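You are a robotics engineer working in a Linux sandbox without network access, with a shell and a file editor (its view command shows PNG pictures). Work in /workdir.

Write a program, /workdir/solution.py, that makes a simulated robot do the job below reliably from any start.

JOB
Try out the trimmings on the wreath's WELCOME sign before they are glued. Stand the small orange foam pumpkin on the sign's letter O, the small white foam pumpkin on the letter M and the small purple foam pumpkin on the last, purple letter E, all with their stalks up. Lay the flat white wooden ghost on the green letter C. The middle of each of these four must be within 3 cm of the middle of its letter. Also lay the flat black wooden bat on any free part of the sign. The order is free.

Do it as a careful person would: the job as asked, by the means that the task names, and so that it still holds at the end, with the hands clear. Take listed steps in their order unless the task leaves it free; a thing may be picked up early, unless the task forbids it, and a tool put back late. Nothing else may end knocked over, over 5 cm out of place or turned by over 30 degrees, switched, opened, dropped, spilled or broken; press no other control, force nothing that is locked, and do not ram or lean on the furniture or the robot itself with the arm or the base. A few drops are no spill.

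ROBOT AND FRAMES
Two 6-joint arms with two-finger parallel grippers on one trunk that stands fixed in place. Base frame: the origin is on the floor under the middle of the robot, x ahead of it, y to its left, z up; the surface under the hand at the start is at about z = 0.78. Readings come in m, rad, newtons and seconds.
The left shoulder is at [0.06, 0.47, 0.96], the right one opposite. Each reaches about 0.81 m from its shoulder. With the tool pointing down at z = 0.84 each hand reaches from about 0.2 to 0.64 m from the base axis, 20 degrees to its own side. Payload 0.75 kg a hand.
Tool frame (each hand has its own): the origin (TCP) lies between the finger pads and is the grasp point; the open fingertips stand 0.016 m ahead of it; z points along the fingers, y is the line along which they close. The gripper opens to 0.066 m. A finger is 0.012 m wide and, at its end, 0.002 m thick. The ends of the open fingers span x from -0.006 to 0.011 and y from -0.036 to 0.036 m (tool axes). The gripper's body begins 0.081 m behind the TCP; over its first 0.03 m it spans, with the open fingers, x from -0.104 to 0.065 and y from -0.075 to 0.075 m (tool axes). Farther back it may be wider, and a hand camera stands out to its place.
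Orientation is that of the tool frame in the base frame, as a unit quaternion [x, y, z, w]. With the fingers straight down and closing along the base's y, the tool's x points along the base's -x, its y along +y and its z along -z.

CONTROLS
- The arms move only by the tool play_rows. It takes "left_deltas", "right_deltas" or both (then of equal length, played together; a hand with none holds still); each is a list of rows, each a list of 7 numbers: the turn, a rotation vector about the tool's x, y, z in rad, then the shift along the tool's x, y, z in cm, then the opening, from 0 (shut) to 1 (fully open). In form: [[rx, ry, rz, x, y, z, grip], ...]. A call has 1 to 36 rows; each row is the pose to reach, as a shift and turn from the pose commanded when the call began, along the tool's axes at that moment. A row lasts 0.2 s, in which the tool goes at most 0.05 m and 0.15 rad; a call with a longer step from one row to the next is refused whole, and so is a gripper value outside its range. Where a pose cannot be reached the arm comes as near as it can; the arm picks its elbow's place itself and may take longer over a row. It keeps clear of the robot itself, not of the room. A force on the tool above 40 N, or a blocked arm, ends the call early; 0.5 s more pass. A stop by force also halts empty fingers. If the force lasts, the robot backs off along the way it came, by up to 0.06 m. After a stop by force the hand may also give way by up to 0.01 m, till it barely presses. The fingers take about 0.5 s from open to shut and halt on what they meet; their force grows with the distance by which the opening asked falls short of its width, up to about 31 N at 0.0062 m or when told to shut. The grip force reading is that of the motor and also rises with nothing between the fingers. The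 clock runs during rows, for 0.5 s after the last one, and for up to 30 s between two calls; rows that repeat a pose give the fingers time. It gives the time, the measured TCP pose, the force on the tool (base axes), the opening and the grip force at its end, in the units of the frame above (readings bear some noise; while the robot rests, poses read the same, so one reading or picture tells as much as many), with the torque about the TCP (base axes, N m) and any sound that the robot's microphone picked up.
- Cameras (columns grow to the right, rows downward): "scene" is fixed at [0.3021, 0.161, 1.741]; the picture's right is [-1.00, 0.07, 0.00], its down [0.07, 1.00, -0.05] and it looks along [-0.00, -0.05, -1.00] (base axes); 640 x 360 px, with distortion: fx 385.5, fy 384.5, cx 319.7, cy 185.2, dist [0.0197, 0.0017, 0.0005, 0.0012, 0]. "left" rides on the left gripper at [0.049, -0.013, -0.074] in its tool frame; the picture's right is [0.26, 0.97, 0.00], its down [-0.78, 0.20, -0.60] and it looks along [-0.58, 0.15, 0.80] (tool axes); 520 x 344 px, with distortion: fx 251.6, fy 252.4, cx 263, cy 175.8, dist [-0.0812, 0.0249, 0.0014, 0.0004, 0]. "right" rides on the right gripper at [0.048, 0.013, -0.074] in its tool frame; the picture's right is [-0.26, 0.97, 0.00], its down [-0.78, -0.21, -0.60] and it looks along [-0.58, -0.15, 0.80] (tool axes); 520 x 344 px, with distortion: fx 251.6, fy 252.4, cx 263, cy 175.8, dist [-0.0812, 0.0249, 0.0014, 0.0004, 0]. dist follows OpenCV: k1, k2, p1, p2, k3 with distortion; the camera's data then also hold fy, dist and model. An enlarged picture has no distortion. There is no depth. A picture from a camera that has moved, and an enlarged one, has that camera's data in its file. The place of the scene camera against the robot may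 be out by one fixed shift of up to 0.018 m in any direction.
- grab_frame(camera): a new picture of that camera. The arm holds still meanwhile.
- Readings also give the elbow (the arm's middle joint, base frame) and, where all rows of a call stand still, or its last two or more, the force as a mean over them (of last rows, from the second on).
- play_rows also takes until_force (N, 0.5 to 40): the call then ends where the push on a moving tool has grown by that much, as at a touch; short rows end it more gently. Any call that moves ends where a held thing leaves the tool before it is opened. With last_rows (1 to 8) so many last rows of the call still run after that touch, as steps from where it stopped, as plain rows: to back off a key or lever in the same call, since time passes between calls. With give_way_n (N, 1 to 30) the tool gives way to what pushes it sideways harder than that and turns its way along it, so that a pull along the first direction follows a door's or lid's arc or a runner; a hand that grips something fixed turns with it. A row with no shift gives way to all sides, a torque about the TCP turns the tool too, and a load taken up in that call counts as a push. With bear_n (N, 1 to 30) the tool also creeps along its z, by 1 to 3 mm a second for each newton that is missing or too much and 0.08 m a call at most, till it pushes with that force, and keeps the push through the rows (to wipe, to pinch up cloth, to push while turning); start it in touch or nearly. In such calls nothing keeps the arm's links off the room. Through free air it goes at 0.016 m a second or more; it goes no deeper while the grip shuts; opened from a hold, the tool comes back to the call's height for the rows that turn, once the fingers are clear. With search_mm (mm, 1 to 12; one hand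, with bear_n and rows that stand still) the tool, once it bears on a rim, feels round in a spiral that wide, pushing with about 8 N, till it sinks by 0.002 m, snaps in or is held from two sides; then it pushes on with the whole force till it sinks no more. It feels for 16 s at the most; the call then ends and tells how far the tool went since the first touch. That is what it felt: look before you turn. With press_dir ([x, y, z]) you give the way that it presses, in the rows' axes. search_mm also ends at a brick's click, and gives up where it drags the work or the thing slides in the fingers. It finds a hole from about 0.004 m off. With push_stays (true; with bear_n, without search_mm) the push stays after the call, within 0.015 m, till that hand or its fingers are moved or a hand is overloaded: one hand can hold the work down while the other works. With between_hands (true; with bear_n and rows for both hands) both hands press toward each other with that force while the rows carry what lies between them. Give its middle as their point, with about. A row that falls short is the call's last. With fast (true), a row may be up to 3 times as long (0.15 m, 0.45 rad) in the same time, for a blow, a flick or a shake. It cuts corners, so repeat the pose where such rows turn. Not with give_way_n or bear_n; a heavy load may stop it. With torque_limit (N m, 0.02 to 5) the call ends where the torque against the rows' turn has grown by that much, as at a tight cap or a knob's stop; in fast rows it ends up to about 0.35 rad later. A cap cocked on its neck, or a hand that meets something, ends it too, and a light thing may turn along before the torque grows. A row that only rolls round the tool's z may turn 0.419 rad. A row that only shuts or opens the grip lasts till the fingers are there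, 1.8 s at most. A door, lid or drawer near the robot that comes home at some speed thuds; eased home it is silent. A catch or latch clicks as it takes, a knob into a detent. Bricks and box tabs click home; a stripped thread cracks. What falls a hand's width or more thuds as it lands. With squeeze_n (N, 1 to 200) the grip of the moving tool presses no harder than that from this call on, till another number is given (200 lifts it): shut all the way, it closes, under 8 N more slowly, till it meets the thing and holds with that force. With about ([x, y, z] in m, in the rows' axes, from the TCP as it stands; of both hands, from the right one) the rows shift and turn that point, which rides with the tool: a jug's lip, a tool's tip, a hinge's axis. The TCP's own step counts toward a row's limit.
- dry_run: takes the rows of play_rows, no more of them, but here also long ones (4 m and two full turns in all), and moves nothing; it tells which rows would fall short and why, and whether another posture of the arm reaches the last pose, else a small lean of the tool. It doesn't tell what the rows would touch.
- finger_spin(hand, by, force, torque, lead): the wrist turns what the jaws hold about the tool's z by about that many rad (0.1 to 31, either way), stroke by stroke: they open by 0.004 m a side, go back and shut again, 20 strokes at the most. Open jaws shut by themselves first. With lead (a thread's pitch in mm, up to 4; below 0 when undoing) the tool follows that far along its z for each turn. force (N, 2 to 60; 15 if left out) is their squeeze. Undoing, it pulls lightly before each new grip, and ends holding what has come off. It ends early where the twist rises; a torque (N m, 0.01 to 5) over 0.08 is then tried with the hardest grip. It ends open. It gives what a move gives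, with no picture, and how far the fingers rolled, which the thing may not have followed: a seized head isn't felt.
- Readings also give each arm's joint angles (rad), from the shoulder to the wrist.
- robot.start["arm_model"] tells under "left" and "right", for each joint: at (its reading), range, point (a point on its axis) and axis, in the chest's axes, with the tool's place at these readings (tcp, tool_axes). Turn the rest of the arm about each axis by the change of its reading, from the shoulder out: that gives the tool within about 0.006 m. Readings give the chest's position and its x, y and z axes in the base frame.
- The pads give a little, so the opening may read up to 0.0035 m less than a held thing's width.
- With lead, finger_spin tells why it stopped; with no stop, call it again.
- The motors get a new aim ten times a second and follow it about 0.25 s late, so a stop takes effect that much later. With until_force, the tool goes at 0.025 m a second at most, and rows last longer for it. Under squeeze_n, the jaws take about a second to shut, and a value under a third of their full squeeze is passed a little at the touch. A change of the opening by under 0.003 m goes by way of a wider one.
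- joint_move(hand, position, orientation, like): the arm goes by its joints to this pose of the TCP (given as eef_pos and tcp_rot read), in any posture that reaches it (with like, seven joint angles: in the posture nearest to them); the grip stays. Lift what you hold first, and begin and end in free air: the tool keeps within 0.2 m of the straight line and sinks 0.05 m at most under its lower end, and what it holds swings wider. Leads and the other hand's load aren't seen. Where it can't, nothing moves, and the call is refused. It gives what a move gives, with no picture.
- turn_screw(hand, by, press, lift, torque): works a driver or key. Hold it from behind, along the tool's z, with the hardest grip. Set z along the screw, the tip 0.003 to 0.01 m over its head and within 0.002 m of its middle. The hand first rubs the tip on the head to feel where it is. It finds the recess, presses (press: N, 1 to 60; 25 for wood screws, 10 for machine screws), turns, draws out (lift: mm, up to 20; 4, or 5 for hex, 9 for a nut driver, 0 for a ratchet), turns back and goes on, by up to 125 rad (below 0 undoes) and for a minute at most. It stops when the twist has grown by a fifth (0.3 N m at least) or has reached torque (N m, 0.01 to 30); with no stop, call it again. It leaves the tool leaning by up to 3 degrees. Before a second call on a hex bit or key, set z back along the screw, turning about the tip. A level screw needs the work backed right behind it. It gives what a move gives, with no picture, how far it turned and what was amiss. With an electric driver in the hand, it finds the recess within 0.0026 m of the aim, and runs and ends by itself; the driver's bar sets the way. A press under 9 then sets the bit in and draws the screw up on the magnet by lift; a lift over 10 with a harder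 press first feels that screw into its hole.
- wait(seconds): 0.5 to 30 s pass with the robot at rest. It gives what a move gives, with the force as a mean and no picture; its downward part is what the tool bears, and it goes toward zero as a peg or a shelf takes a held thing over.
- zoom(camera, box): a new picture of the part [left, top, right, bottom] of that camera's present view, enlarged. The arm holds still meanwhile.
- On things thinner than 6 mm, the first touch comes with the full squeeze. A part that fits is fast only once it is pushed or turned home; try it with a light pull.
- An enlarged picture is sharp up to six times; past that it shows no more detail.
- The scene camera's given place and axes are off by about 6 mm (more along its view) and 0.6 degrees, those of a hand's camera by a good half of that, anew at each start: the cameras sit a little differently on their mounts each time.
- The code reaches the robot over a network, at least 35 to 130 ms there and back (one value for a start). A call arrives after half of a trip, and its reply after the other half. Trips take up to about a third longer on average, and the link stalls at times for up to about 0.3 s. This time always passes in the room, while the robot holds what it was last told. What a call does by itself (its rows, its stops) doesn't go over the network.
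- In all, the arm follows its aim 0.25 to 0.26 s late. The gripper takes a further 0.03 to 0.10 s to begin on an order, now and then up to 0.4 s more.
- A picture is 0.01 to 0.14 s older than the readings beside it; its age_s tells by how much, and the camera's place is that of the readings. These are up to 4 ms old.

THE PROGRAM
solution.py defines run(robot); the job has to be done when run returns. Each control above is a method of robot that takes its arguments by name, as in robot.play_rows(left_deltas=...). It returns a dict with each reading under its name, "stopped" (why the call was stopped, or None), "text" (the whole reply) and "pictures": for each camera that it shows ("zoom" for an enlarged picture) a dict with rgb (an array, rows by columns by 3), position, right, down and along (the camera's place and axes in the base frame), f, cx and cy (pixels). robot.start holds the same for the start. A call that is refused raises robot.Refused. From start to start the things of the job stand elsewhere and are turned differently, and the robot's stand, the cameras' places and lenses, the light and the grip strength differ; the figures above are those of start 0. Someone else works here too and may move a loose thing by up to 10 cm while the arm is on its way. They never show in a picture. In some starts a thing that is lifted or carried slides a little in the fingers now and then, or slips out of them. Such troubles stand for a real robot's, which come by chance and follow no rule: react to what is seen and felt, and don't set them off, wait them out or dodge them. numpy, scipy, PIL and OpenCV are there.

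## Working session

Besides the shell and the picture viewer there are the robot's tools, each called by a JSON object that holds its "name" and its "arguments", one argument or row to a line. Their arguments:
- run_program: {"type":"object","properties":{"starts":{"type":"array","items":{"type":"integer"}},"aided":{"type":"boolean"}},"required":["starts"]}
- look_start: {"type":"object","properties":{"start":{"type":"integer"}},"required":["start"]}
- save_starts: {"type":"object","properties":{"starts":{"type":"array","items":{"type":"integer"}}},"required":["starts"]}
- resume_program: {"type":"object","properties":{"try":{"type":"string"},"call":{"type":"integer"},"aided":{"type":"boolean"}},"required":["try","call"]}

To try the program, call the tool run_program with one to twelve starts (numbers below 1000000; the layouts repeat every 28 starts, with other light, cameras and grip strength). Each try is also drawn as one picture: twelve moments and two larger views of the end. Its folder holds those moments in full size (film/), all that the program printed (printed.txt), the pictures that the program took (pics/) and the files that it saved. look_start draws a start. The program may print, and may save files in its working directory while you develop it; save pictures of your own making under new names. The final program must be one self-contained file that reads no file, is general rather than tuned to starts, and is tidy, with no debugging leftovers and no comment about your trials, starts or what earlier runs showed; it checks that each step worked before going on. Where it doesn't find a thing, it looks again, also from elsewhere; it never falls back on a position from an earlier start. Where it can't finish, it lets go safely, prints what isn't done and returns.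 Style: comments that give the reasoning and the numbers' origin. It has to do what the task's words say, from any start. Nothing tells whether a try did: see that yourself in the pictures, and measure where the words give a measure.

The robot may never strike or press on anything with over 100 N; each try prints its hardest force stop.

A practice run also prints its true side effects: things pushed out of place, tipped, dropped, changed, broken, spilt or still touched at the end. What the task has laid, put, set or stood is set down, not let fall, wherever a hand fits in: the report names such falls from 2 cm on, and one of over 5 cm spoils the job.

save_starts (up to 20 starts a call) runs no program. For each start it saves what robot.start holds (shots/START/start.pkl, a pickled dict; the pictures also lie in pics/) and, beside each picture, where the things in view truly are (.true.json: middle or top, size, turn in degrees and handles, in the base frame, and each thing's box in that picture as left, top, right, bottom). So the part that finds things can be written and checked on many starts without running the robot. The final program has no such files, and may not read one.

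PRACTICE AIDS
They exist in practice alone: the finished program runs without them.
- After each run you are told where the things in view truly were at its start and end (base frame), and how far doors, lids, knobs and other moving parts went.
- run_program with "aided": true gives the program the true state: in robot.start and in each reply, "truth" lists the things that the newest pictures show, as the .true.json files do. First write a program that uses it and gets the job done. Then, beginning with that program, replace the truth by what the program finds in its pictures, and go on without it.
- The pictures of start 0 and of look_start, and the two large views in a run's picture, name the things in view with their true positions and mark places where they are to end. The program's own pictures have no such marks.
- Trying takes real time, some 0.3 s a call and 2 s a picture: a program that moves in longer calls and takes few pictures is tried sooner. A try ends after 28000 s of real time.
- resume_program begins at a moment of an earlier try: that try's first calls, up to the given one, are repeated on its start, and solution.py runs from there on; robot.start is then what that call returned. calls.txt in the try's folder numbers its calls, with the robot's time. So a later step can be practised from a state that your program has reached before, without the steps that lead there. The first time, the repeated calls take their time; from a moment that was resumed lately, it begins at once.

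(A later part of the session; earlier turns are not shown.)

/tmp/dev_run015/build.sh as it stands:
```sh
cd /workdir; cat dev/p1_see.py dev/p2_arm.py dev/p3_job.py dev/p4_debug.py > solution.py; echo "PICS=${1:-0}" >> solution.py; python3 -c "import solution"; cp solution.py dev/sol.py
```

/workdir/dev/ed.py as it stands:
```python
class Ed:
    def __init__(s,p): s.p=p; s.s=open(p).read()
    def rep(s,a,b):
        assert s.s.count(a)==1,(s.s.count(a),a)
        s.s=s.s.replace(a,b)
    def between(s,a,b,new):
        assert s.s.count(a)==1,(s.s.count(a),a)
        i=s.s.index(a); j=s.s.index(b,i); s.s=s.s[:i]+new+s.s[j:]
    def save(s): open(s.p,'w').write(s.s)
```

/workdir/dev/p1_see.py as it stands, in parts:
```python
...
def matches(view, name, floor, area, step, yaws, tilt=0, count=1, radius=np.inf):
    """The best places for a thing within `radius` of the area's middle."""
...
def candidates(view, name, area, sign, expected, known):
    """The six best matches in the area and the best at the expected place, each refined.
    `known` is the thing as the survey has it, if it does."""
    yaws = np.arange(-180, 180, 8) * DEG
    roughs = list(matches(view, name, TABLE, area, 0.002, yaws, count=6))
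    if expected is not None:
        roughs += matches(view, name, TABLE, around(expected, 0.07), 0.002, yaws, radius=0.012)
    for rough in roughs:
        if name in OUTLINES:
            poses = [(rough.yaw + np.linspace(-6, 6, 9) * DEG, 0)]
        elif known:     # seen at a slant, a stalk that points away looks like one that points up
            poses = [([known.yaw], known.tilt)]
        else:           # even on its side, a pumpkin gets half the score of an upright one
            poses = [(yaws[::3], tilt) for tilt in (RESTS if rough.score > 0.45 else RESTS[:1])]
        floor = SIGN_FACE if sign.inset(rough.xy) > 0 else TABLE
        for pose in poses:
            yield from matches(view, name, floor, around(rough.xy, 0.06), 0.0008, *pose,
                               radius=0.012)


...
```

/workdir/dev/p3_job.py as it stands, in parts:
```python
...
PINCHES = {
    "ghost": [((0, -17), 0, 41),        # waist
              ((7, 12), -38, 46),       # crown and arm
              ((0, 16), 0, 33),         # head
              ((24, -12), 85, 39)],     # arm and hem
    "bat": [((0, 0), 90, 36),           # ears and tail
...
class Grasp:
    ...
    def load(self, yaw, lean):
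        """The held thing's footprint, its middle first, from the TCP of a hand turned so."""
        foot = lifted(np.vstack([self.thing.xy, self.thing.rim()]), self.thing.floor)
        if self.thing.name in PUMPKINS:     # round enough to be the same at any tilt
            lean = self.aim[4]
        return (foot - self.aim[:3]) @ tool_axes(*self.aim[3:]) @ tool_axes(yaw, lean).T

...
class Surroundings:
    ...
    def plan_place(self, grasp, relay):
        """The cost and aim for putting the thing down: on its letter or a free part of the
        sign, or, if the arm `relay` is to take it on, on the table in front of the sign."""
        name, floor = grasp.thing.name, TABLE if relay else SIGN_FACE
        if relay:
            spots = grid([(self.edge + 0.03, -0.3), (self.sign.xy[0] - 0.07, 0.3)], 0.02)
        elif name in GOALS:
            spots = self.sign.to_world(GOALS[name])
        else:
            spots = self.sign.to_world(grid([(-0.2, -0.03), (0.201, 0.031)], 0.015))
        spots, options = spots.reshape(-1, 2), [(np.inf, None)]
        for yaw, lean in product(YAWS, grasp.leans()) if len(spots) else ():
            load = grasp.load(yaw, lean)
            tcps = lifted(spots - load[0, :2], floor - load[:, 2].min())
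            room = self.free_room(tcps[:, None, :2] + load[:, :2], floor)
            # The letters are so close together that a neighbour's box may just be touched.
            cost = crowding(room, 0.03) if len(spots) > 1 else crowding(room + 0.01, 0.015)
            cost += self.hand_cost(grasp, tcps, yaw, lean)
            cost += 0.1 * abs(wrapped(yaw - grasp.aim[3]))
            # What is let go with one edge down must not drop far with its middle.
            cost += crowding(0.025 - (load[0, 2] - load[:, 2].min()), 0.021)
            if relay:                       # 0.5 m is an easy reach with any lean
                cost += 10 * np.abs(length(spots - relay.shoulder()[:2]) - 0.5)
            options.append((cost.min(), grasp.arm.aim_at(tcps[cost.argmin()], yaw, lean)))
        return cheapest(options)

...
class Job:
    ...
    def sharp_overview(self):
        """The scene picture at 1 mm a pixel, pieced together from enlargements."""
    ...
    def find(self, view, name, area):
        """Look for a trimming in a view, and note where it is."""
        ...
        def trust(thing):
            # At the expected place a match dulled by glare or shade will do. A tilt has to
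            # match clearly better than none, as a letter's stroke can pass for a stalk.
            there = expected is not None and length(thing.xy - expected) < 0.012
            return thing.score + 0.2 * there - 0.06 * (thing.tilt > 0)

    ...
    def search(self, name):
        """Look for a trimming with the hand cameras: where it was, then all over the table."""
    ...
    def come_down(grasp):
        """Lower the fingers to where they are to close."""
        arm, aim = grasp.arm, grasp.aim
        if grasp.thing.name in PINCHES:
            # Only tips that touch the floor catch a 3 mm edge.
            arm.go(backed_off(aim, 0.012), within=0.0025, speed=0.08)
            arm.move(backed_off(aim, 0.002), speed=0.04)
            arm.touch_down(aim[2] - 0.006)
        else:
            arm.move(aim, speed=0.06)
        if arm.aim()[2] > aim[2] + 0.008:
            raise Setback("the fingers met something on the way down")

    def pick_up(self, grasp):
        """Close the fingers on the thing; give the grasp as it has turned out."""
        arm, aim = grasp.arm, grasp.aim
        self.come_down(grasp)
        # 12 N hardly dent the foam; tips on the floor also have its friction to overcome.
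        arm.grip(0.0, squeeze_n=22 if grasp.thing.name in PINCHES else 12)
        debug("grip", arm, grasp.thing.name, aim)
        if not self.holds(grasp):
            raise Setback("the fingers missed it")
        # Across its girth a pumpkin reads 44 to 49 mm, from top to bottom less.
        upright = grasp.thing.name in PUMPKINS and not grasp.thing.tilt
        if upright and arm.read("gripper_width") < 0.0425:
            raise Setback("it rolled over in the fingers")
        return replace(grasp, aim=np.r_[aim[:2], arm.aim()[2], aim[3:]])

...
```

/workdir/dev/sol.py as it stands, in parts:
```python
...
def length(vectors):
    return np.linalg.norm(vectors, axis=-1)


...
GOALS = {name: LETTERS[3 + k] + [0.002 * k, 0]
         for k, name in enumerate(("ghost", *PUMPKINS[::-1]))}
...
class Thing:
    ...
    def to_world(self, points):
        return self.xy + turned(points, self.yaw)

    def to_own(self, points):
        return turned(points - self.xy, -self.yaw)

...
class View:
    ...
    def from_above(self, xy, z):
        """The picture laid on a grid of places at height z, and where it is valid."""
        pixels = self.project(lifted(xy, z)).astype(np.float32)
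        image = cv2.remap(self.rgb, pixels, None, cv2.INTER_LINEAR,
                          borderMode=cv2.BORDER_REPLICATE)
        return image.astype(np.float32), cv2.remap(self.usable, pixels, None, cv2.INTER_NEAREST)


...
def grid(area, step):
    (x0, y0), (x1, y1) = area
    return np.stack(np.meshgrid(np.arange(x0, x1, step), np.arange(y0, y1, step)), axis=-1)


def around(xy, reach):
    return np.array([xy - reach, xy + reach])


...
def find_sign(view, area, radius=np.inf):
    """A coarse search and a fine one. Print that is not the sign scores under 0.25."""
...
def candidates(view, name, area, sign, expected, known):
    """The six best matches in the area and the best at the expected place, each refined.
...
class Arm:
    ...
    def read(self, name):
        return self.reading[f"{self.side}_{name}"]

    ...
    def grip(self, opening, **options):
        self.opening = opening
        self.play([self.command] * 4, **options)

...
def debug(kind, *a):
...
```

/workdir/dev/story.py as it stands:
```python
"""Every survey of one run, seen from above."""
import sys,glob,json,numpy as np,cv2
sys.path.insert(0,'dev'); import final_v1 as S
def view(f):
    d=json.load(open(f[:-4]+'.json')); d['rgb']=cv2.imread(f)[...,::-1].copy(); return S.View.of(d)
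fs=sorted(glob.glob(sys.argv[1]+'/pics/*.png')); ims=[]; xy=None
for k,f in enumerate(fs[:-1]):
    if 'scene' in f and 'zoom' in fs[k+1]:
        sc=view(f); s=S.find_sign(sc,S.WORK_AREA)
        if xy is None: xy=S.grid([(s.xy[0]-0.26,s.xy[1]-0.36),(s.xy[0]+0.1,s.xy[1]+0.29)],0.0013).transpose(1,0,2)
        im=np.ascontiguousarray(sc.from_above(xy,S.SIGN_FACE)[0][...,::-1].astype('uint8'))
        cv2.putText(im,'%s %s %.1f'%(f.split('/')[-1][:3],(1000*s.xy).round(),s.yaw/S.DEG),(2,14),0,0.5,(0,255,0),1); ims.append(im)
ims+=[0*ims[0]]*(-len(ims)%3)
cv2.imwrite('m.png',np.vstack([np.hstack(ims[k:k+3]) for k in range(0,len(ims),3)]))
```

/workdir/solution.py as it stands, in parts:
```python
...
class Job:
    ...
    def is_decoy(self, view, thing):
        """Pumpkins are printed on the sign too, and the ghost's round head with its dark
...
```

```bash
cd /workdir && md5sum solution.py && python3 dev/story.py runs/026_start174 && cp m.png m2.png && python3 - <<'E'
import glob,cv2,numpy as np
fs=[f for f in sorted(glob.glob('runs/026_start174/pics/*.png')) if 'left' in f or 'right' in f][14:26]
ims=[]
for f in fs:
    im=cv2.resize(cv2.imread(f),None,fx=.75,fy=.75); cv2.putText(im,f.split('/')[-1],(2,14),0,0.5,(0,255,0),1); ims.append(im)
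ims+=[0*ims[0]]*(-len(ims)%4)
cv2.imwrite('m.png',np.vstack([np.hstack(ims[k:k+4]) for k in range(0,len(ims),4)]))
E
```

```text
0e038e79fb70948ca5af5ce55b78d75f  solution.py
```

View /workdir/m2.png

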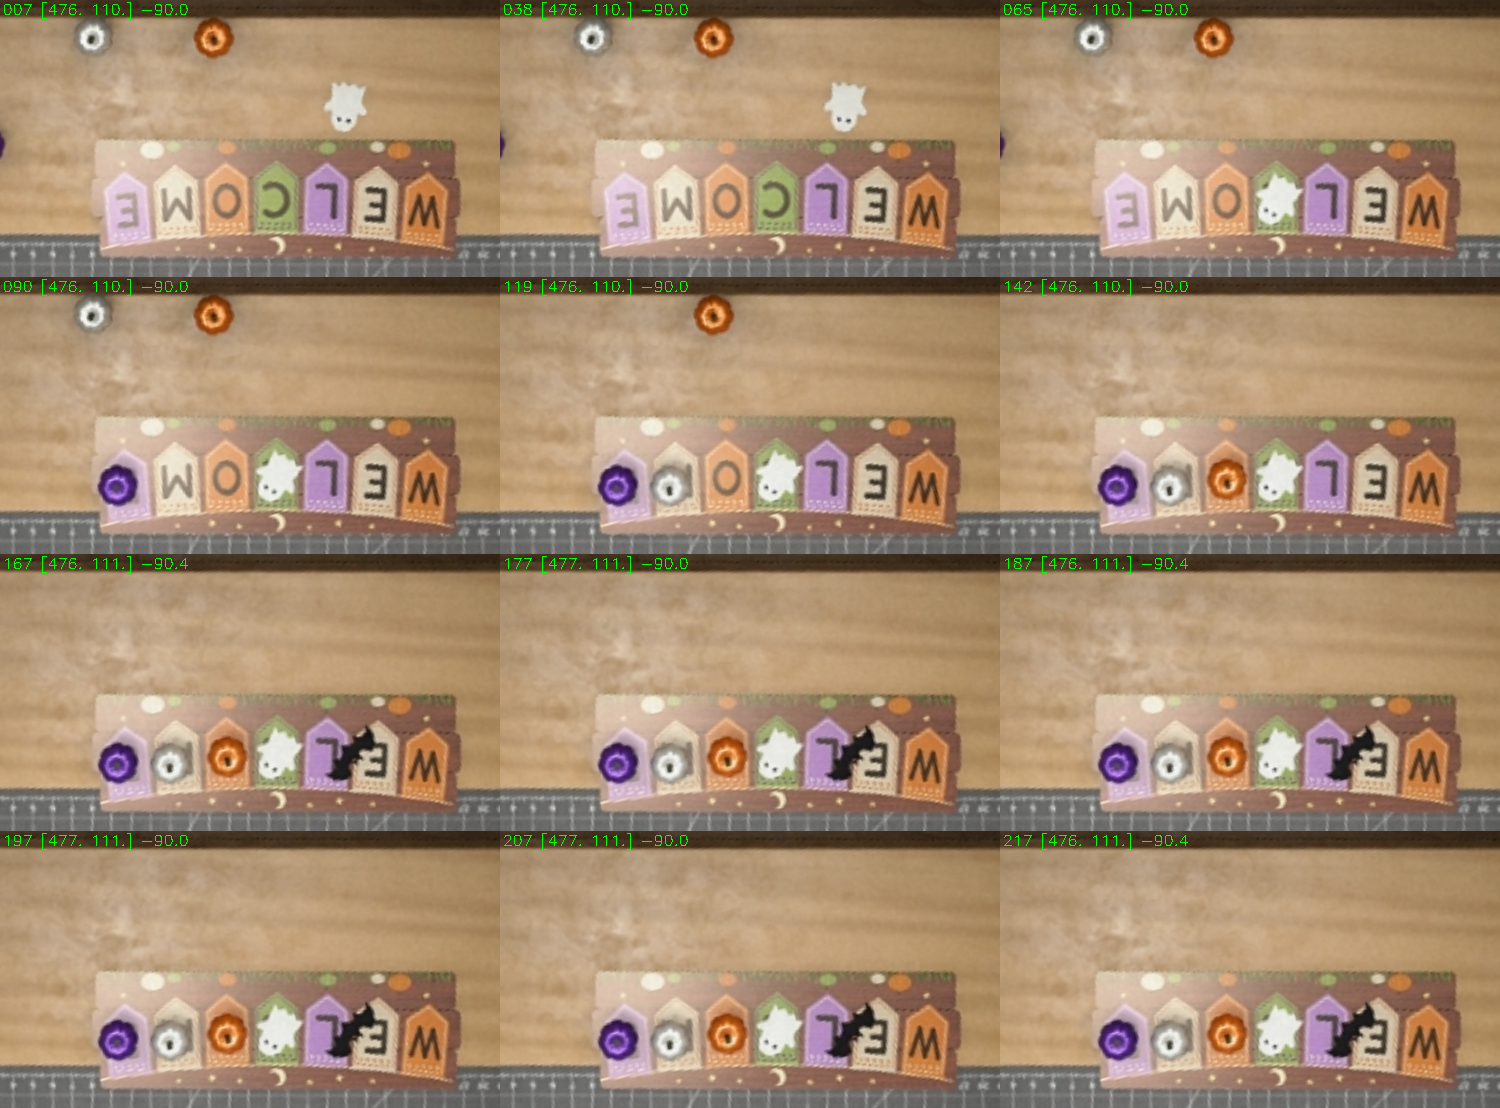

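View /workdir/m.png

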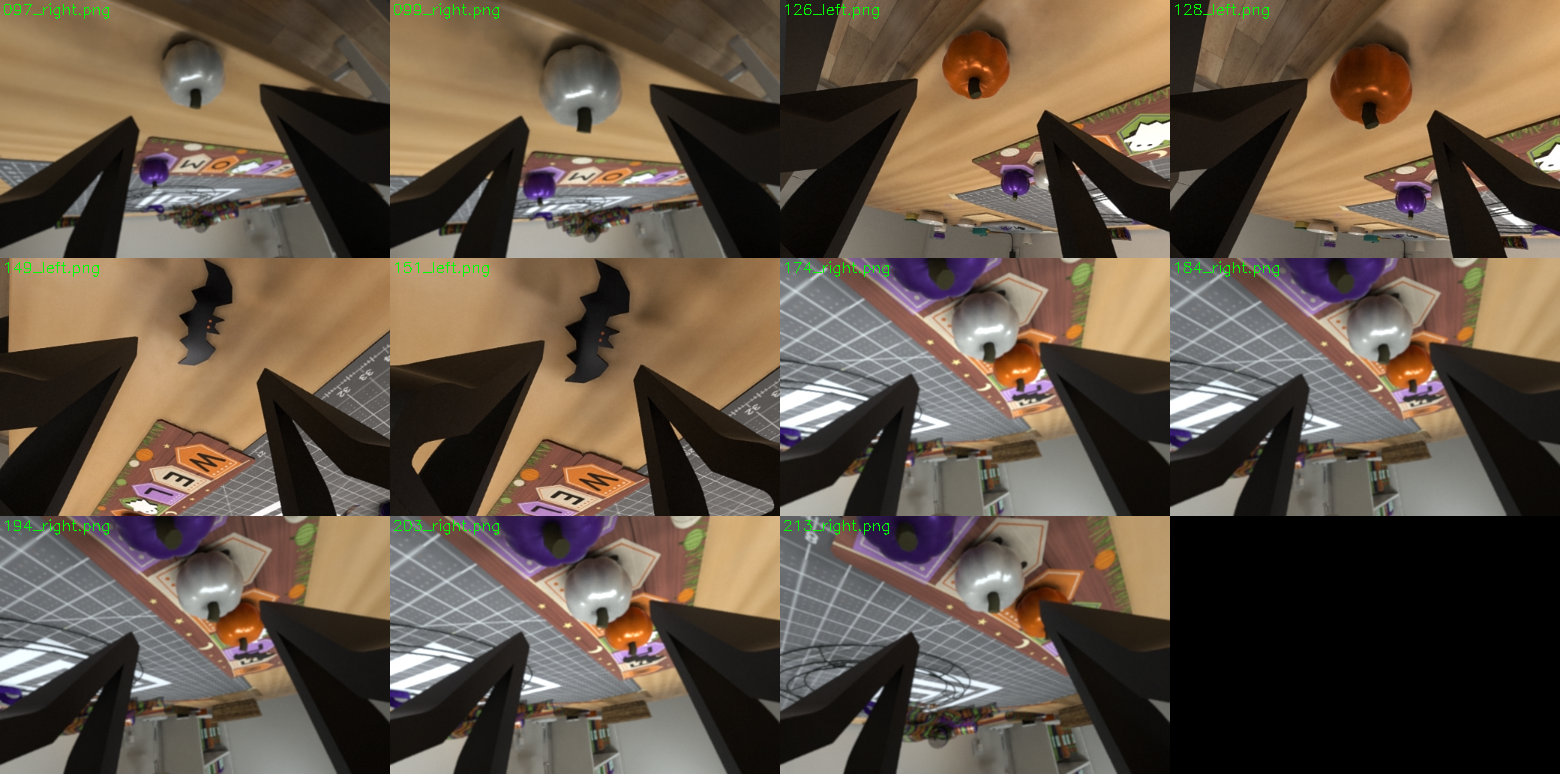

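```bash
cd /workdir && cat > dev/replay.py <<'E'
"""Rebuild the sharp surveys of a run from its pictures."""
import sys,glob,json,numpy as np,cv2
sys.path.insert(0,'.'); import solution as S
def pic(f):
    d=json.load(open(f[:-4]+'.json')); d['rgb']=cv2.imread(f)[...,::-1].copy(); return d
class Fake:
    def __init__(s,fs): s.fs=list(fs)
    def grab_frame(s,camera): return {'pictures':{'scene':pic(s.fs.pop(0))}}
    def zoom(s,camera,box): return {'pictures':{'zoom':pic(s.fs.pop(0))}}
def surveys(run):
    fs=sorted(glob.glob(run+'/pics/*.png'))
    for k,f in enumerate(fs[:-1]):
        if 'scene' in f and 'zoom' in fs[k+1]:
            j=S.Job.__new__(S.Job); j.robot=Fake(fs[k:])
            yield f.split('/')[-1][:3], j.sharp_overview()
def job():
    j=S.Job.__new__(S.Job); j.expected={}; j.bare_sign=None; j.fallen=set(); j.things={}; return j
E
python3 - <<'E'
import sys; sys.path.insert(0,'dev')
from replay import *
ims=[]
for run in ('runs/026_start174','runs/025_start157'):
  j=job(); row=[]
  for n,v in surveys(run):
    j.sign,j.things=S.find_sign(v,S.WORK_AREA),{}
    j.bare_sign=j.bare_sign or (v,j.sign)
    j.find(v,'ghost',S.WORK_AREA)
    t=j.find(v,'white pumpkin',S.WORK_AREA)
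    c=[x for x in S.candidates(v,'white pumpkin',S.around(t.xy,.08),j.sign,t.xy,None)][-3:]
    print(run[-3:],n,(1000*j.sign.xy).round(),round(j.sign.yaw/S.DEG,1),(1000*t.xy).round(),'tilt',round(t.tilt/S.DEG),'off',(1000*(j.sign.to_own(t.xy)-S.GOALS['white pumpkin'])).round(),[(round(x.tilt/S.DEG),round(float(x.score),2)) for x in c])
    im=v.from_above(S.grid(S.around(t.xy,.04),.0006),t.floor+.02)[0][:130,:130,::-1].astype('uint8').copy(); cv2.putText(im,n,(2,12),0,.4,(0,255,0)); row.append(im)
  ims.append(np.hstack((row+[0*im]*12)[:12]))
cv2.imwrite('m.png',np.vstack(ims))
E
```

```text
174 007 [473. 108.] -90.0 [ 259. -129.] tilt 0 off [ 104. -221.] [(0, 1.01), (49, 0.85), (89, 0.81)]
174 038 [473. 108.] -90.0 [ 260. -129.] tilt 0 off [ 104. -220.] [(0, 1.02), (49, 0.85), (89, 0.83)]
174 065 [473. 108.] -90.0 [ 260. -128.] tilt 0 off [ 103. -220.] [(0, 1.01), (49, 0.85), (89, 0.82)]
174 090 [473. 108.] -90.0 [ 260. -129.] tilt 0 off [ 103. -220.] [(0, 1.02), (49, 0.86), (89, 0.83)]
174 119 [473. 108.] -90.0 [489. -32.] tilt 0 off [7. 9.] [(0, 0.88), (49, 0.89), (89, 0.79)]
174 142 [473. 108.] -90.0 [490. -33.] tilt 49 off [ 8. 10.] [(0, 0.88), (49, 0.88), (89, 0.78)]
174 167 [474. 109.] -90.0 [491. -32.] tilt 49 off [8. 9.] [(0, 0.88), (49, 0.87), (89, 0.79)]
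174 177 [474. 109.] -90.0 [490. -32.] tilt 49 off [8. 9.] [(0, 0.89), (49, 0.86), (89, 0.79)]
174 187 [474. 109.] -90.0 [491. -32.] tilt 49 off [8. 9.] [(0, 0.88), (49, 0.87), (89, 0.8)]
174 197 [474. 109.] -90.0 [490. -32.] tilt 49 off [8. 9.] [(0, 0.88), (49, 0.85), (89, 0.8)]
174 207 [474. 109.] -90.0 [491. -32.] tilt 49 off [8. 9.] [(0, 0.88), (49, 0.86), (89, 0.78)]
174 217 [474. 109.] -90.0 [490. -32.] tilt 0 off [7. 8.] [(0, 0.88), (49, 0.88), (89, 0.79)]
157 007 [471.  28.] 82.4 [ 281. -170.] tilt 0 off [-354.  155.] [(0, 1.06), (49, 0.85), (89, 0.83)]
157 038 [471.  28.] 82.4 [ 281. -170.] tilt 0 off [-354.  155.] [(0, 1.05), (49, 0.84), (89, 0.82)]
157 086 [471.  28.] 82.4 [ 281. -170.] tilt 0 off [-354.  155.] [(0, 1.06), (49, 0.84), (89, 0.82)]
157 114 [471.  28.] 82.4 [ 281. -169.] tilt 0 off [-353.  155.] [(0, 1.06), (49, 0.84), (89, 0.82)]
157 139 [471.  28.] 82.4 [ 281. -170.] tilt 0 off [-354.  155.] [(0, 1.05), (49, 0.85), (89, 0.83)]
157 165 [471.  28.] 82.4 [341.  75.] tilt 0 off [-104.  128.] [(0, 0.99), (49, 0.81), (89, 0.78)]
157 175 [471.  28.] 82.4 [350. 159.] tilt 0 off [-19. 130.] [(0, 1.08), (49, 0.86), (89, 0.81)]
157 201 [479.  31.] 82.0 [494. 163.] tilt 0 off [ 0. -4.] [(0, 0.87), (49, 0.72), (89, 0.75)]
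157 211 [479.  31.] 82.0 [492. 163.] tilt 0 off [ 0. -2.] [(0, 0.87), (49, 0.72), (89, 0.75)]
157 234 [482.  31.] 81.6 [492. 164.] tilt 0 off [0. 3.] [(0, 0.85), (49, 0.68), (89, 0.74)]
157 260 [482.  31.] 81.6 [492. 164.] tilt 0 off [0. 3.] [(0, 0.84), (49, 0.68), (89, 0.74)]
157 287 [482.  31.] 81.6 [491. 164.] tilt 0 off [-0.  3.] [(0, 0.85), (49, 0.69), (89, 0.75)]
```

View /workdir/m.png

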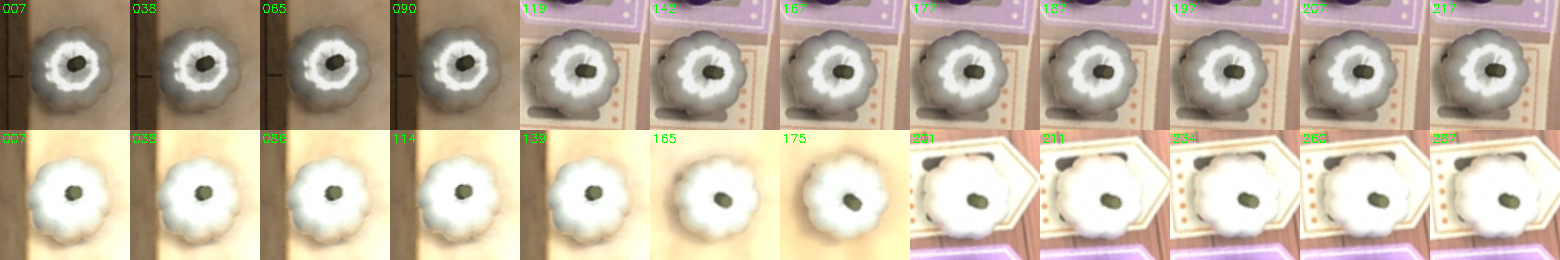

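```bash
cd /workdir && md5sum solution.py && python3 - <<'E'
import sys; sys.path.insert(0,'dev')
from replay import *
for run,ns,exp in (('runs/026_start174',('142','187'),(.489,-.032)),('runs/025_start157',('201',),(.486,.160))):
  j=job()
  for n,v in surveys(run):
    if j.bare_sign and n not in ns: continue
    j.sign,j.things=S.find_sign(v,S.WORK_AREA),{}
    j.bare_sign=j.bare_sign or (v,j.sign)
    if n not in ns: continue
    j.find(v,'ghost',S.WORK_AREA)
    print(run,n)
    for x in sorted(S.candidates(v,'white pumpkin',S.WORK_AREA,j.sign,np.array(exp),None),key=lambda x:-x.score)[:8]:
        print('  ',(1000*x.xy).round(),round(x.tilt/S.DEG),round(x.yaw/S.DEG),round(float(x.score),2),j.is_decoy(v,x))
E
python3 dev/story.py runs/025_start157; ls runs/*/log.pkl | wc -l; grep -l "tilt [48]9" runs/*/out.txt; cat dev/x_mess.py dev/weak.py
```

```text
0e038e79fb70948ca5af5ce55b78d75f  solution.py
runs/026_start174 142
   [490. -33.] 49 156 0.88 False
   [490. -33.] 49 156 0.88 False
   [475. -26.] 0 -180 0.88 False
   [476. -26.] 0 -180 0.88 False
   [456. 237.] 0 -180 0.81 True
   [457. 234.] 49 12 0.81 True
   [483. -32.] 89 -180 0.78 False
   [483. -32.] 89 -180 0.78 False
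runs/026_start174 187
   [477. -25.] 0 -180 0.88 False
   [491. -32.] 49 156 0.88 False
   [477. -25.] 0 -180 0.88 False
   [491. -32.] 49 156 0.87 False
   [484. -31.] 89 -180 0.8 False
   [483. -31.] 89 -180 0.8 False
   [487. 224.] 0 -180 0.72 True
   [487. 224.] 49 84 0.71 True
runs/025_start157 201
   [493. 164.] 0 -180 0.88 False
   [494. 163.] 0 -180 0.87 False
   [488. 164.] 89 -132 0.75 False
   [489. 165.] 89 -132 0.75 False
   [476.  92.] 89 -84 0.74 True
   [501. 158.] 49 156 0.73 False
   [501. 158.] 49 156 0.73 False
   [480.  92.] 89 60 0.7 True
58
runs/017_start0/out.txt
runs/017_start10/out.txt
runs/017_start23/out.txt
runs/017_start8/out.txt
runs/018_start0/out.txt
runs/018_start10/out.txt
runs/018_start13/out.txt
runs/018_start23/out.txt
runs/018_start7/out.txt
runs/018_start8/out.txt

_calibrate = Job.calibrate
def _messed(job):
    view = _calibrate(job)
    rng = np.random.default_rng(int(1e5 * job.sign.xy[0]))
    def put(name, place_of, leans):
        nonlocal view
        for n in TRIMMINGS: job.find(view, n, WORK_AREA)
        thing = job.things[name]
        cost, grasp = cheapest([job.surroundings(name).plan_pick(a, thing, l) for a in job.arms for l in leans])
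        if not np.isfinite(cost): return
        arm = grasp.arm
        try:
            grasp = job.pick_up(job.line_up(grasp))
            place = place_of(grasp)
            arm.go(arm.aim() + [0, 0, 0.025, 0, 0], place + [0, 0, 0.02, 0, 0], within=0.003, speed=0.1)
            job.let_go(grasp)
        except Setback as e:
            print("mess", name, e)
        job.expected.clear()
        view = job.survey()
    def at_edge(gap, turn):
        def place_of(grasp):
            t, s = grasp.thing, job.sign
            d = min((wrapped(s.yaw + turn + k * np.pi - t.yaw) for k in (0, 1)), key=lambda d: abs(wrapped(grasp.aim[3] + d + 0.6)))
            yaw = grasp.aim[3] + d
            load = grasp.load(yaw, grasp.aim[4])
            xy = np.array([0.2, s.xy[1] + (0.17 if t.name == "bat" else 0.075)])
            while s.inset(xy + load[:, :2]).max() < -gap: xy[0] += 0.001
            return grasp.arm.aim_at(np.r_[xy, grasp.aim[2] + 0.004], yaw, grasp.aim[4])
        return place_of
    def tipped(by):
        def place_of(grasp):
            yaw = grasp.arm.heading(grasp.aim[:2]) + rng.uniform(-0.9, 0.9)
            return grasp.arm.aim_at(grasp.aim[:3] + [0.02, 0, 0.005], yaw, grasp.aim[4] + by * DEG)
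        return place_of
    k = rng.integers(2)
    put("bat", at_edge([0.001, -0.014][k], 0), [0])
    put("ghost", at_edge([-0.012, -0.032][k], np.pi / 2), [0])
    put("purple pumpkin", tipped(82), [-38 * DEG])
    put("white pumpkin", tipped(48), [-5 * DEG])
    debug("MESSED")
    return view
Job.calibrate = _messed
import sys,pickle,glob,numpy as np,cv2
sys.path.insert(0,'dev'); import sol as S
def view_of(v):
    return S.View(**dict(v,rgb=cv2.imdecode(v['rgb'],1),usable=cv2.imdecode(v['usable'],0)))
if __name__=='__main__':
    items=[]
    for d in sys.argv[1:]:
        seen=set()
        for i,(v,name,area,known,found,truth) in enumerate(pickle.load(open(d+'/log.pkl','rb'))):
            if name=='sign' or not found: continue
            f=found[0]; rel=f['score']/(0.93 if name in S.OUTLINES else 1.1)
            key=(name,v['position'][2]>1.4,tuple(np.round(f['xy']/0.03)))
            items.append((rel,d,i,v,name,f,key))
    items.sort(key=lambda x:x[0]); ims=[]; seen=set()
    for rel,d,i,v,name,f,key in items:
        if (d,key) in seen: continue
        seen.add((d,key))
        vv=view_of(v); im,val=vv.from_above(S.grid(S.around(f['xy'],0.06),0.0005)[:240,:240],f['floor']+(0.003 if name in S.OUTLINES else 0.018))
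        im=np.ascontiguousarray(im[...,::-1].astype('uint8')); im[val==0]=(60,0,0)
        cv2.putText(im,'%s#%d %s %s %.2f'%(d.split('start')[1],i,'S' if key[1] else 'H',name[:6],f['score']),(2,14),0,0.5,(0,255,0),1)
        if 'cues' in f: cv2.putText(im,' '.join('%.2f'%c for c in f['cues']),(2,232),0,0.5,(0,255,0),1)
        cv2.circle(im,(120,120),2,(0,0,255),-1); ims.append(im)
        if len(ims)==18: break
    ims+=[0*ims[0]]*(18-len(ims))
    cv2.imwrite('m.png',np.vstack([np.hstack(ims[k:k+6]) for k in (0,6,12)]))
```

View /workdir/m.png

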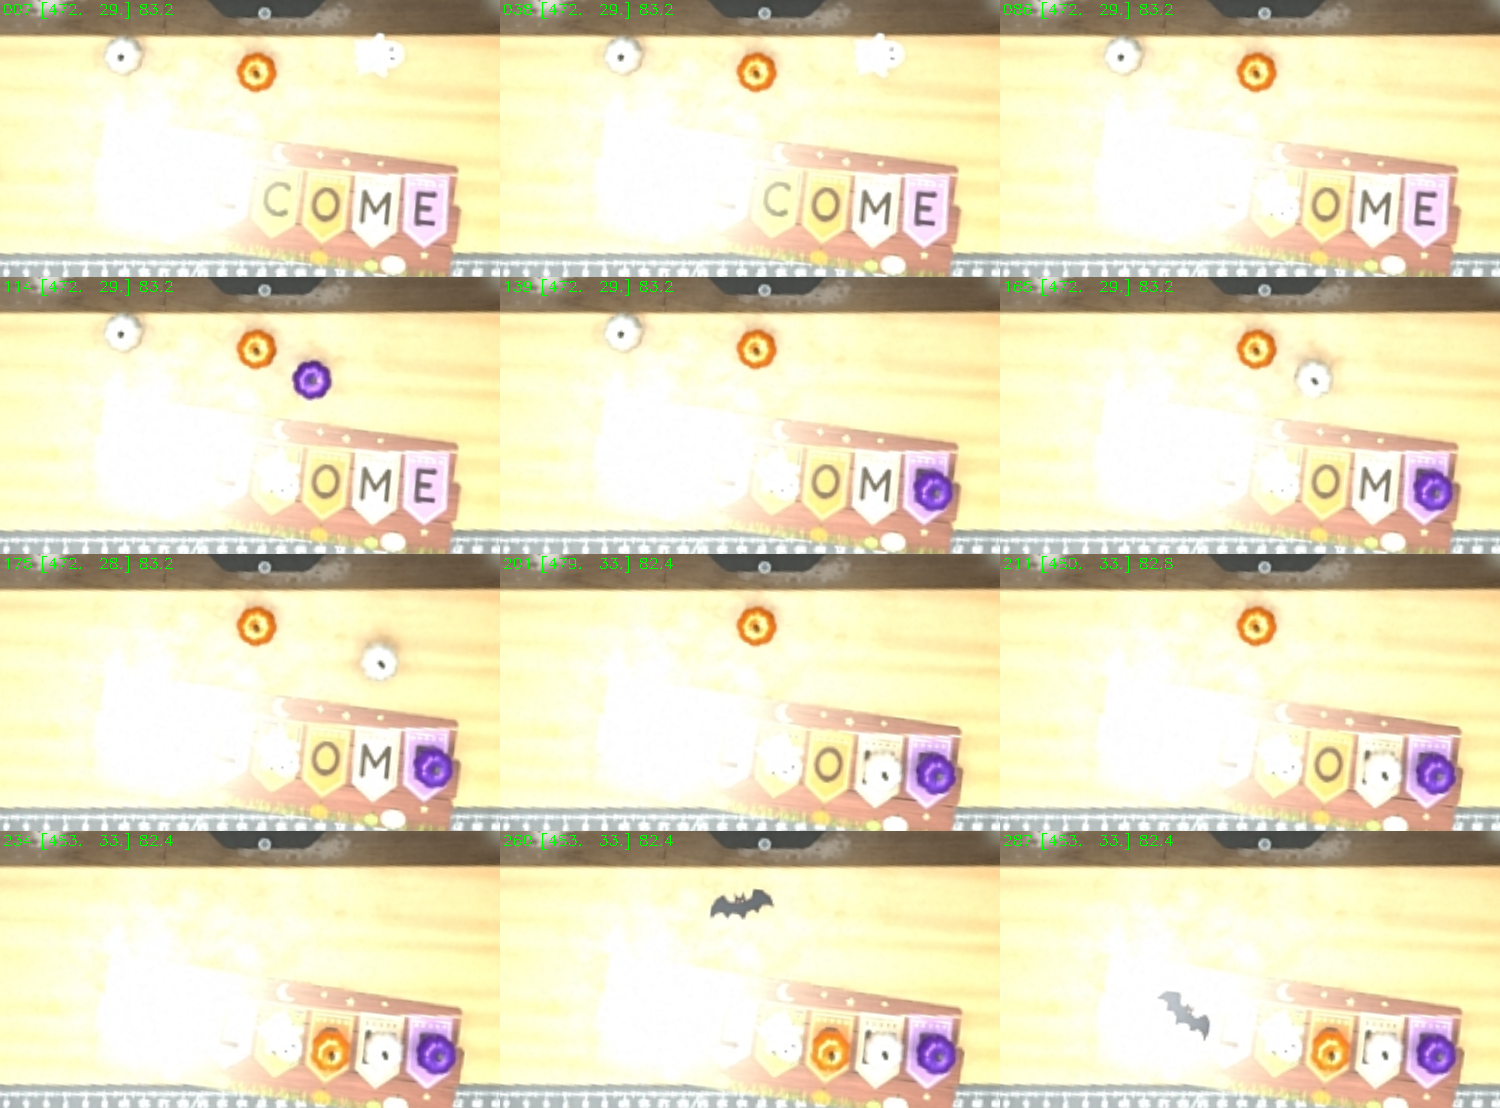

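```bash
cd /workdir && nproc && cat > dev/slips.py <<'E'
"""Where the hand was at each slip, and where the thing came to rest."""
import sys,re,numpy as np
num=lambda s:np.array([float(x) for x in re.findall(r'-?\d+\.?\d*',s)])
for d in sys.argv[1:]:
    try: L=open(d+'/out.txt').read().split('\n')
    except OSError: continue
    for i,l in enumerate(L):
        if l.startswith('!!') and 'left the tool' in l:
            g=[x for x in L[:i] if x.startswith('  grip')][-1]; name=g.split()[1]
            m=next(x for x in L[i:] if x.startswith('    move')); hand=num(m[m.index('['):m.index(']')])
            f=next((x for x in L[i:] if 'find#' in x and ' S '+name in x),None)
            if f:
                at=num(f[f.index('['):f.index(']')]); print(d[5:],name,'w',g.split()[-1] and g.split(' w ')[1][:12],re.search(r'row \d+',l)[0],'hand',hand,'went',(at-hand[:2]).round(),'%.0f'%np.hypot(*(at-hand[:2])))
E
python3 dev/slips.py runs/01[3-9]_* runs/020_*
cat > dev/tilts.py <<'E'
import sys; sys.path.insert(0,'dev')
from replay import *
from multiprocessing import Pool
def one(run):
    fs=sorted(glob.glob(run+'/pics/*.png')); k=[k for k,f in enumerate(fs[:-1]) if 'scene' in f and 'zoom' in fs[k+1]][-1]
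    j=job(); j.robot=Fake(fs[k:]); v=j.sharp_overview(); sign=S.find_sign(v,S.WORK_AREA); out=[]
    for name in S.PUMPKINS:
        g=sign.to_world(S.GOALS[name]); c=list(S.candidates(v,name,S.around(g,.07),sign,g,None))[-3:]
        out.append((round(float(max(c[1].score,c[2].score)-c[0].score),2),round(float(c[0].score),2),name,run[5:]))
    return out
if __name__=='__main__':
    cv2.setNumThreads(1)
    r=sum(Pool(4).map(one,sys.argv[1:]),[]); print(len(r))
    for x in sorted(r)[::-1][:10]: print(x)
    print('lowest upright',sorted((x[1],x[2],x[3]) for x in r)[:8])
E
time python3 dev/tilts.py runs/02[1-6]_*
python3 - <<'E'
import sys,pickle,glob; sys.path.insert(0,'dev')
from replay import *
seen=set()
for d in sorted(glob.glob('runs/018_*')):
    for v,name,area,known,found,truth in pickle.load(open(d+'/log.pkl','rb')):
        if name in S.PUMPKINS and v['position'][2]>1.4 and found[0]['tilt']:
            f=found[0]; key=(d,name,tuple((f['xy']/.02).round()))
            if key in seen: continue
            seen.add(key); up=max(g['score'] for g in found if not g['tilt'] and S.length(g['xy']-f['xy'])<.025)
            print(d[5:],name,round(f['tilt']/S.DEG),'%.2f margin %.2f'%(f['score'],f['score']-up))
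E
```

```text
2
013_start9 ghost w 45.5 f 10.1  row 6 hand [321. 171. 889.  37.   5.] went [-21. -37.] 43
013_start9 ghost w 59.8 f 0.1 o row 1 hand [ 308.  179.  867. -107.    5.] went [ -8. -45.] 46
013_start9 ghost w 40.3 f 10.5  row 13 hand [301. 122. 895. -86.  17.] went [-1. 12.] 12
015_start78 bat w 34.9 f 19.1  row 10 hand [338. 356. 882. -51.  -1.] went [-10.  15.] 18
016_start73 ghost w 41.2 f 20.3  row 11 hand [389.  55. 878. -79.   4.] went [-54.  52.] 75
016_start93 bat w 34.8 f 18.9  row 15 hand [334. 102. 891. -66.  16.] went [ 3. 32.] 32
017_start23 bat w 34.8 f 18.7  row 6 hand [303. 354. 930. -20.   0.] went [-9. 15.] 17
018_start10 orange w 65.5 f 0.1 o row 1 hand [368. 228. 866. -88.  -0.] went [  99. -272.] 290
018_start10 bat w 38.1 f 0.1 o row 1 hand [360. 209. 865. -78.  -0.] went [  1. -47.] 47
018_start23 ghost w 41.3 f 19.4  row 9 hand [318. 157. 930. -24.  -1.] went [-38.  10.] 39
018_start23 ghost w 41.0 f 19.5  row 16 hand [470.  59. 898. -28.  13.] went [-60.  34.] 69
020_start9 ghost w 40.9 f 21.6  row 10 hand [361.  78. 829. -86.   4.] went [-51.  59.] 78
216
(0.56, 0.0, 'orange pumpkin', '025_start157')
(-0.0, 0.97, 'white pumpkin', '024_start28014')
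(-0.0, 0.94, 'white pumpkin', '023_start28009')
(-0.01, 0.89, 'white pumpkin', '022_start128')
(-0.01, 0.88, 'white pumpkin', '026_start174')
(-0.03, 0.98, 'white pumpkin', '023_start28025')
(-0.03, 0.95, 'white pumpkin', '021_start115')
(-0.03, 0.92, 'white pumpkin', '026_start172')
(-0.03, 0.89, 'white pumpkin', '022_start129')
(-0.04, 1.0, 'white pumpkin', '023_start28014')
lowest upright [(0.0, 'orange pumpkin', '025_start157'), (0.85, 'white pumpkin', '023_start137'), (0.85, 'white pumpkin', '025_start157'), (0.86, 'white pumpkin', '025_start160'), (0.86, 'white pumpkin', '026_start170'), (0.88, 'white pumpkin', '022_start133'), (0.88, 'white pumpkin', '023_start28016'), (0.88, 'white pumpkin', '025_start161')]
018_start0 purple pumpkin 89 1.01 margin 0.25
018_start0 purple pumpkin 89 1.07 margin 0.35
018_start0 purple pumpkin 49 1.14 margin 0.23
018_start10 white pumpkin 49 1.00 margin 0.18
018_start13 purple pumpkin 89 1.06 margin 0.20
018_start13 white pumpkin 49 1.06 margin 0.16
018_start13 purple pumpkin 49 1.15 margin 0.23
018_start13 white pumpkin 89 0.69 margin 0.13
018_start13 white pumpkin 49 1.08 margin 0.24
018_start23 purple pumpkin 89 1.07 margin 0.40
018_start23 white pumpkin 49 0.94 margin 0.25
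018_start23 purple pumpkin 49 1.15 margin 0.19
018_start7 purple pumpkin 89 1.06 margin 0.26
018_start7 purple pumpkin 49 1.15 margin 0.24
018_start8 purple pumpkin 89 1.07 margin 0.20
018_start8 purple pumpkin 49 1.16 margin 0.23
real	4m29.080s
user	8m38.847s
sys	0m8.894s
```

```bash
cd /workdir && python3 - <<'E'
import sys; sys.path.insert(0,'dev')
from ed import Ed
e=Ed('dev/p1_see.py')
e.rep("""        for pose in poses:
            yield from matches(view, name, floor, around(rough.xy, 0.06), 0.0008, *pose,
                               radius=0.012)
""","""        near = around(rough.xy, 0.06)
        fits = [next(matches(view, name, floor, near, 0.0008, *pose, radius=0.012))
                for pose in poses]
        # A tilt has to match clearly better than none, as a letter's stroke can pass for a stalk.
        yield max(fits, key=lambda thing: thing.score - 0.06 * (thing.tilt > 0))
""")
e.save()
e=Ed('dev/p3_job.py')
e.rep("""            # At the expected place a match dulled by glare or shade will do. A tilt has to
            # match clearly better than none, as a letter's stroke can pass for a stalk.
""","""            # At the expected place a match dulled by glare or shade will do.
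""")
e.rep("thing.score + 0.2 * there - 0.06 * (thing.tilt > 0)","thing.score + 0.2 * there")
e.rep("""        else:
            spots = self.sign.to_world(grid([(-0.2, -0.03), (0.201, 0.031)], 0.015))
""","""        else:                           # the part from W to L is wanted for nothing else
            spots = self.sign.to_world(grid([(-0.2, -0.03), (-0.07, 0.031)], 0.015))
""")
e.rep("""        debug("grip", arm, grasp.thing.name, aim)
""","""        if grasp.thing.name in PINCHES:
            # A light hold is enough for a few grams, and flings less far what slips from it.
            arm.grip(0.0, squeeze_n=7)
        debug("grip", arm, grasp.thing.name, aim)
""")
e.save()
E
bash dev/build.sh; ls runs/025_start157/pics/*.png | tail -12 | tr '\n' ' '
```

```text
runs/025_start157/pics/263_zoom.png runs/025_start157/pics/264_zoom.png runs/025_start157/pics/266_left.png runs/025_start157/pics/270_right.png runs/025_start157/pics/272_right.png runs/025_start157/pics/281_scene.png runs/025_start157/pics/287_scene.png runs/025_start157/pics/288_zoom.png runs/025_start157/pics/289_zoom.png runs/025_start157/pics/290_zoom.png runs/025_start157/pics/291_zoom.png runs/025_start157/pics/293_left.png 
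```

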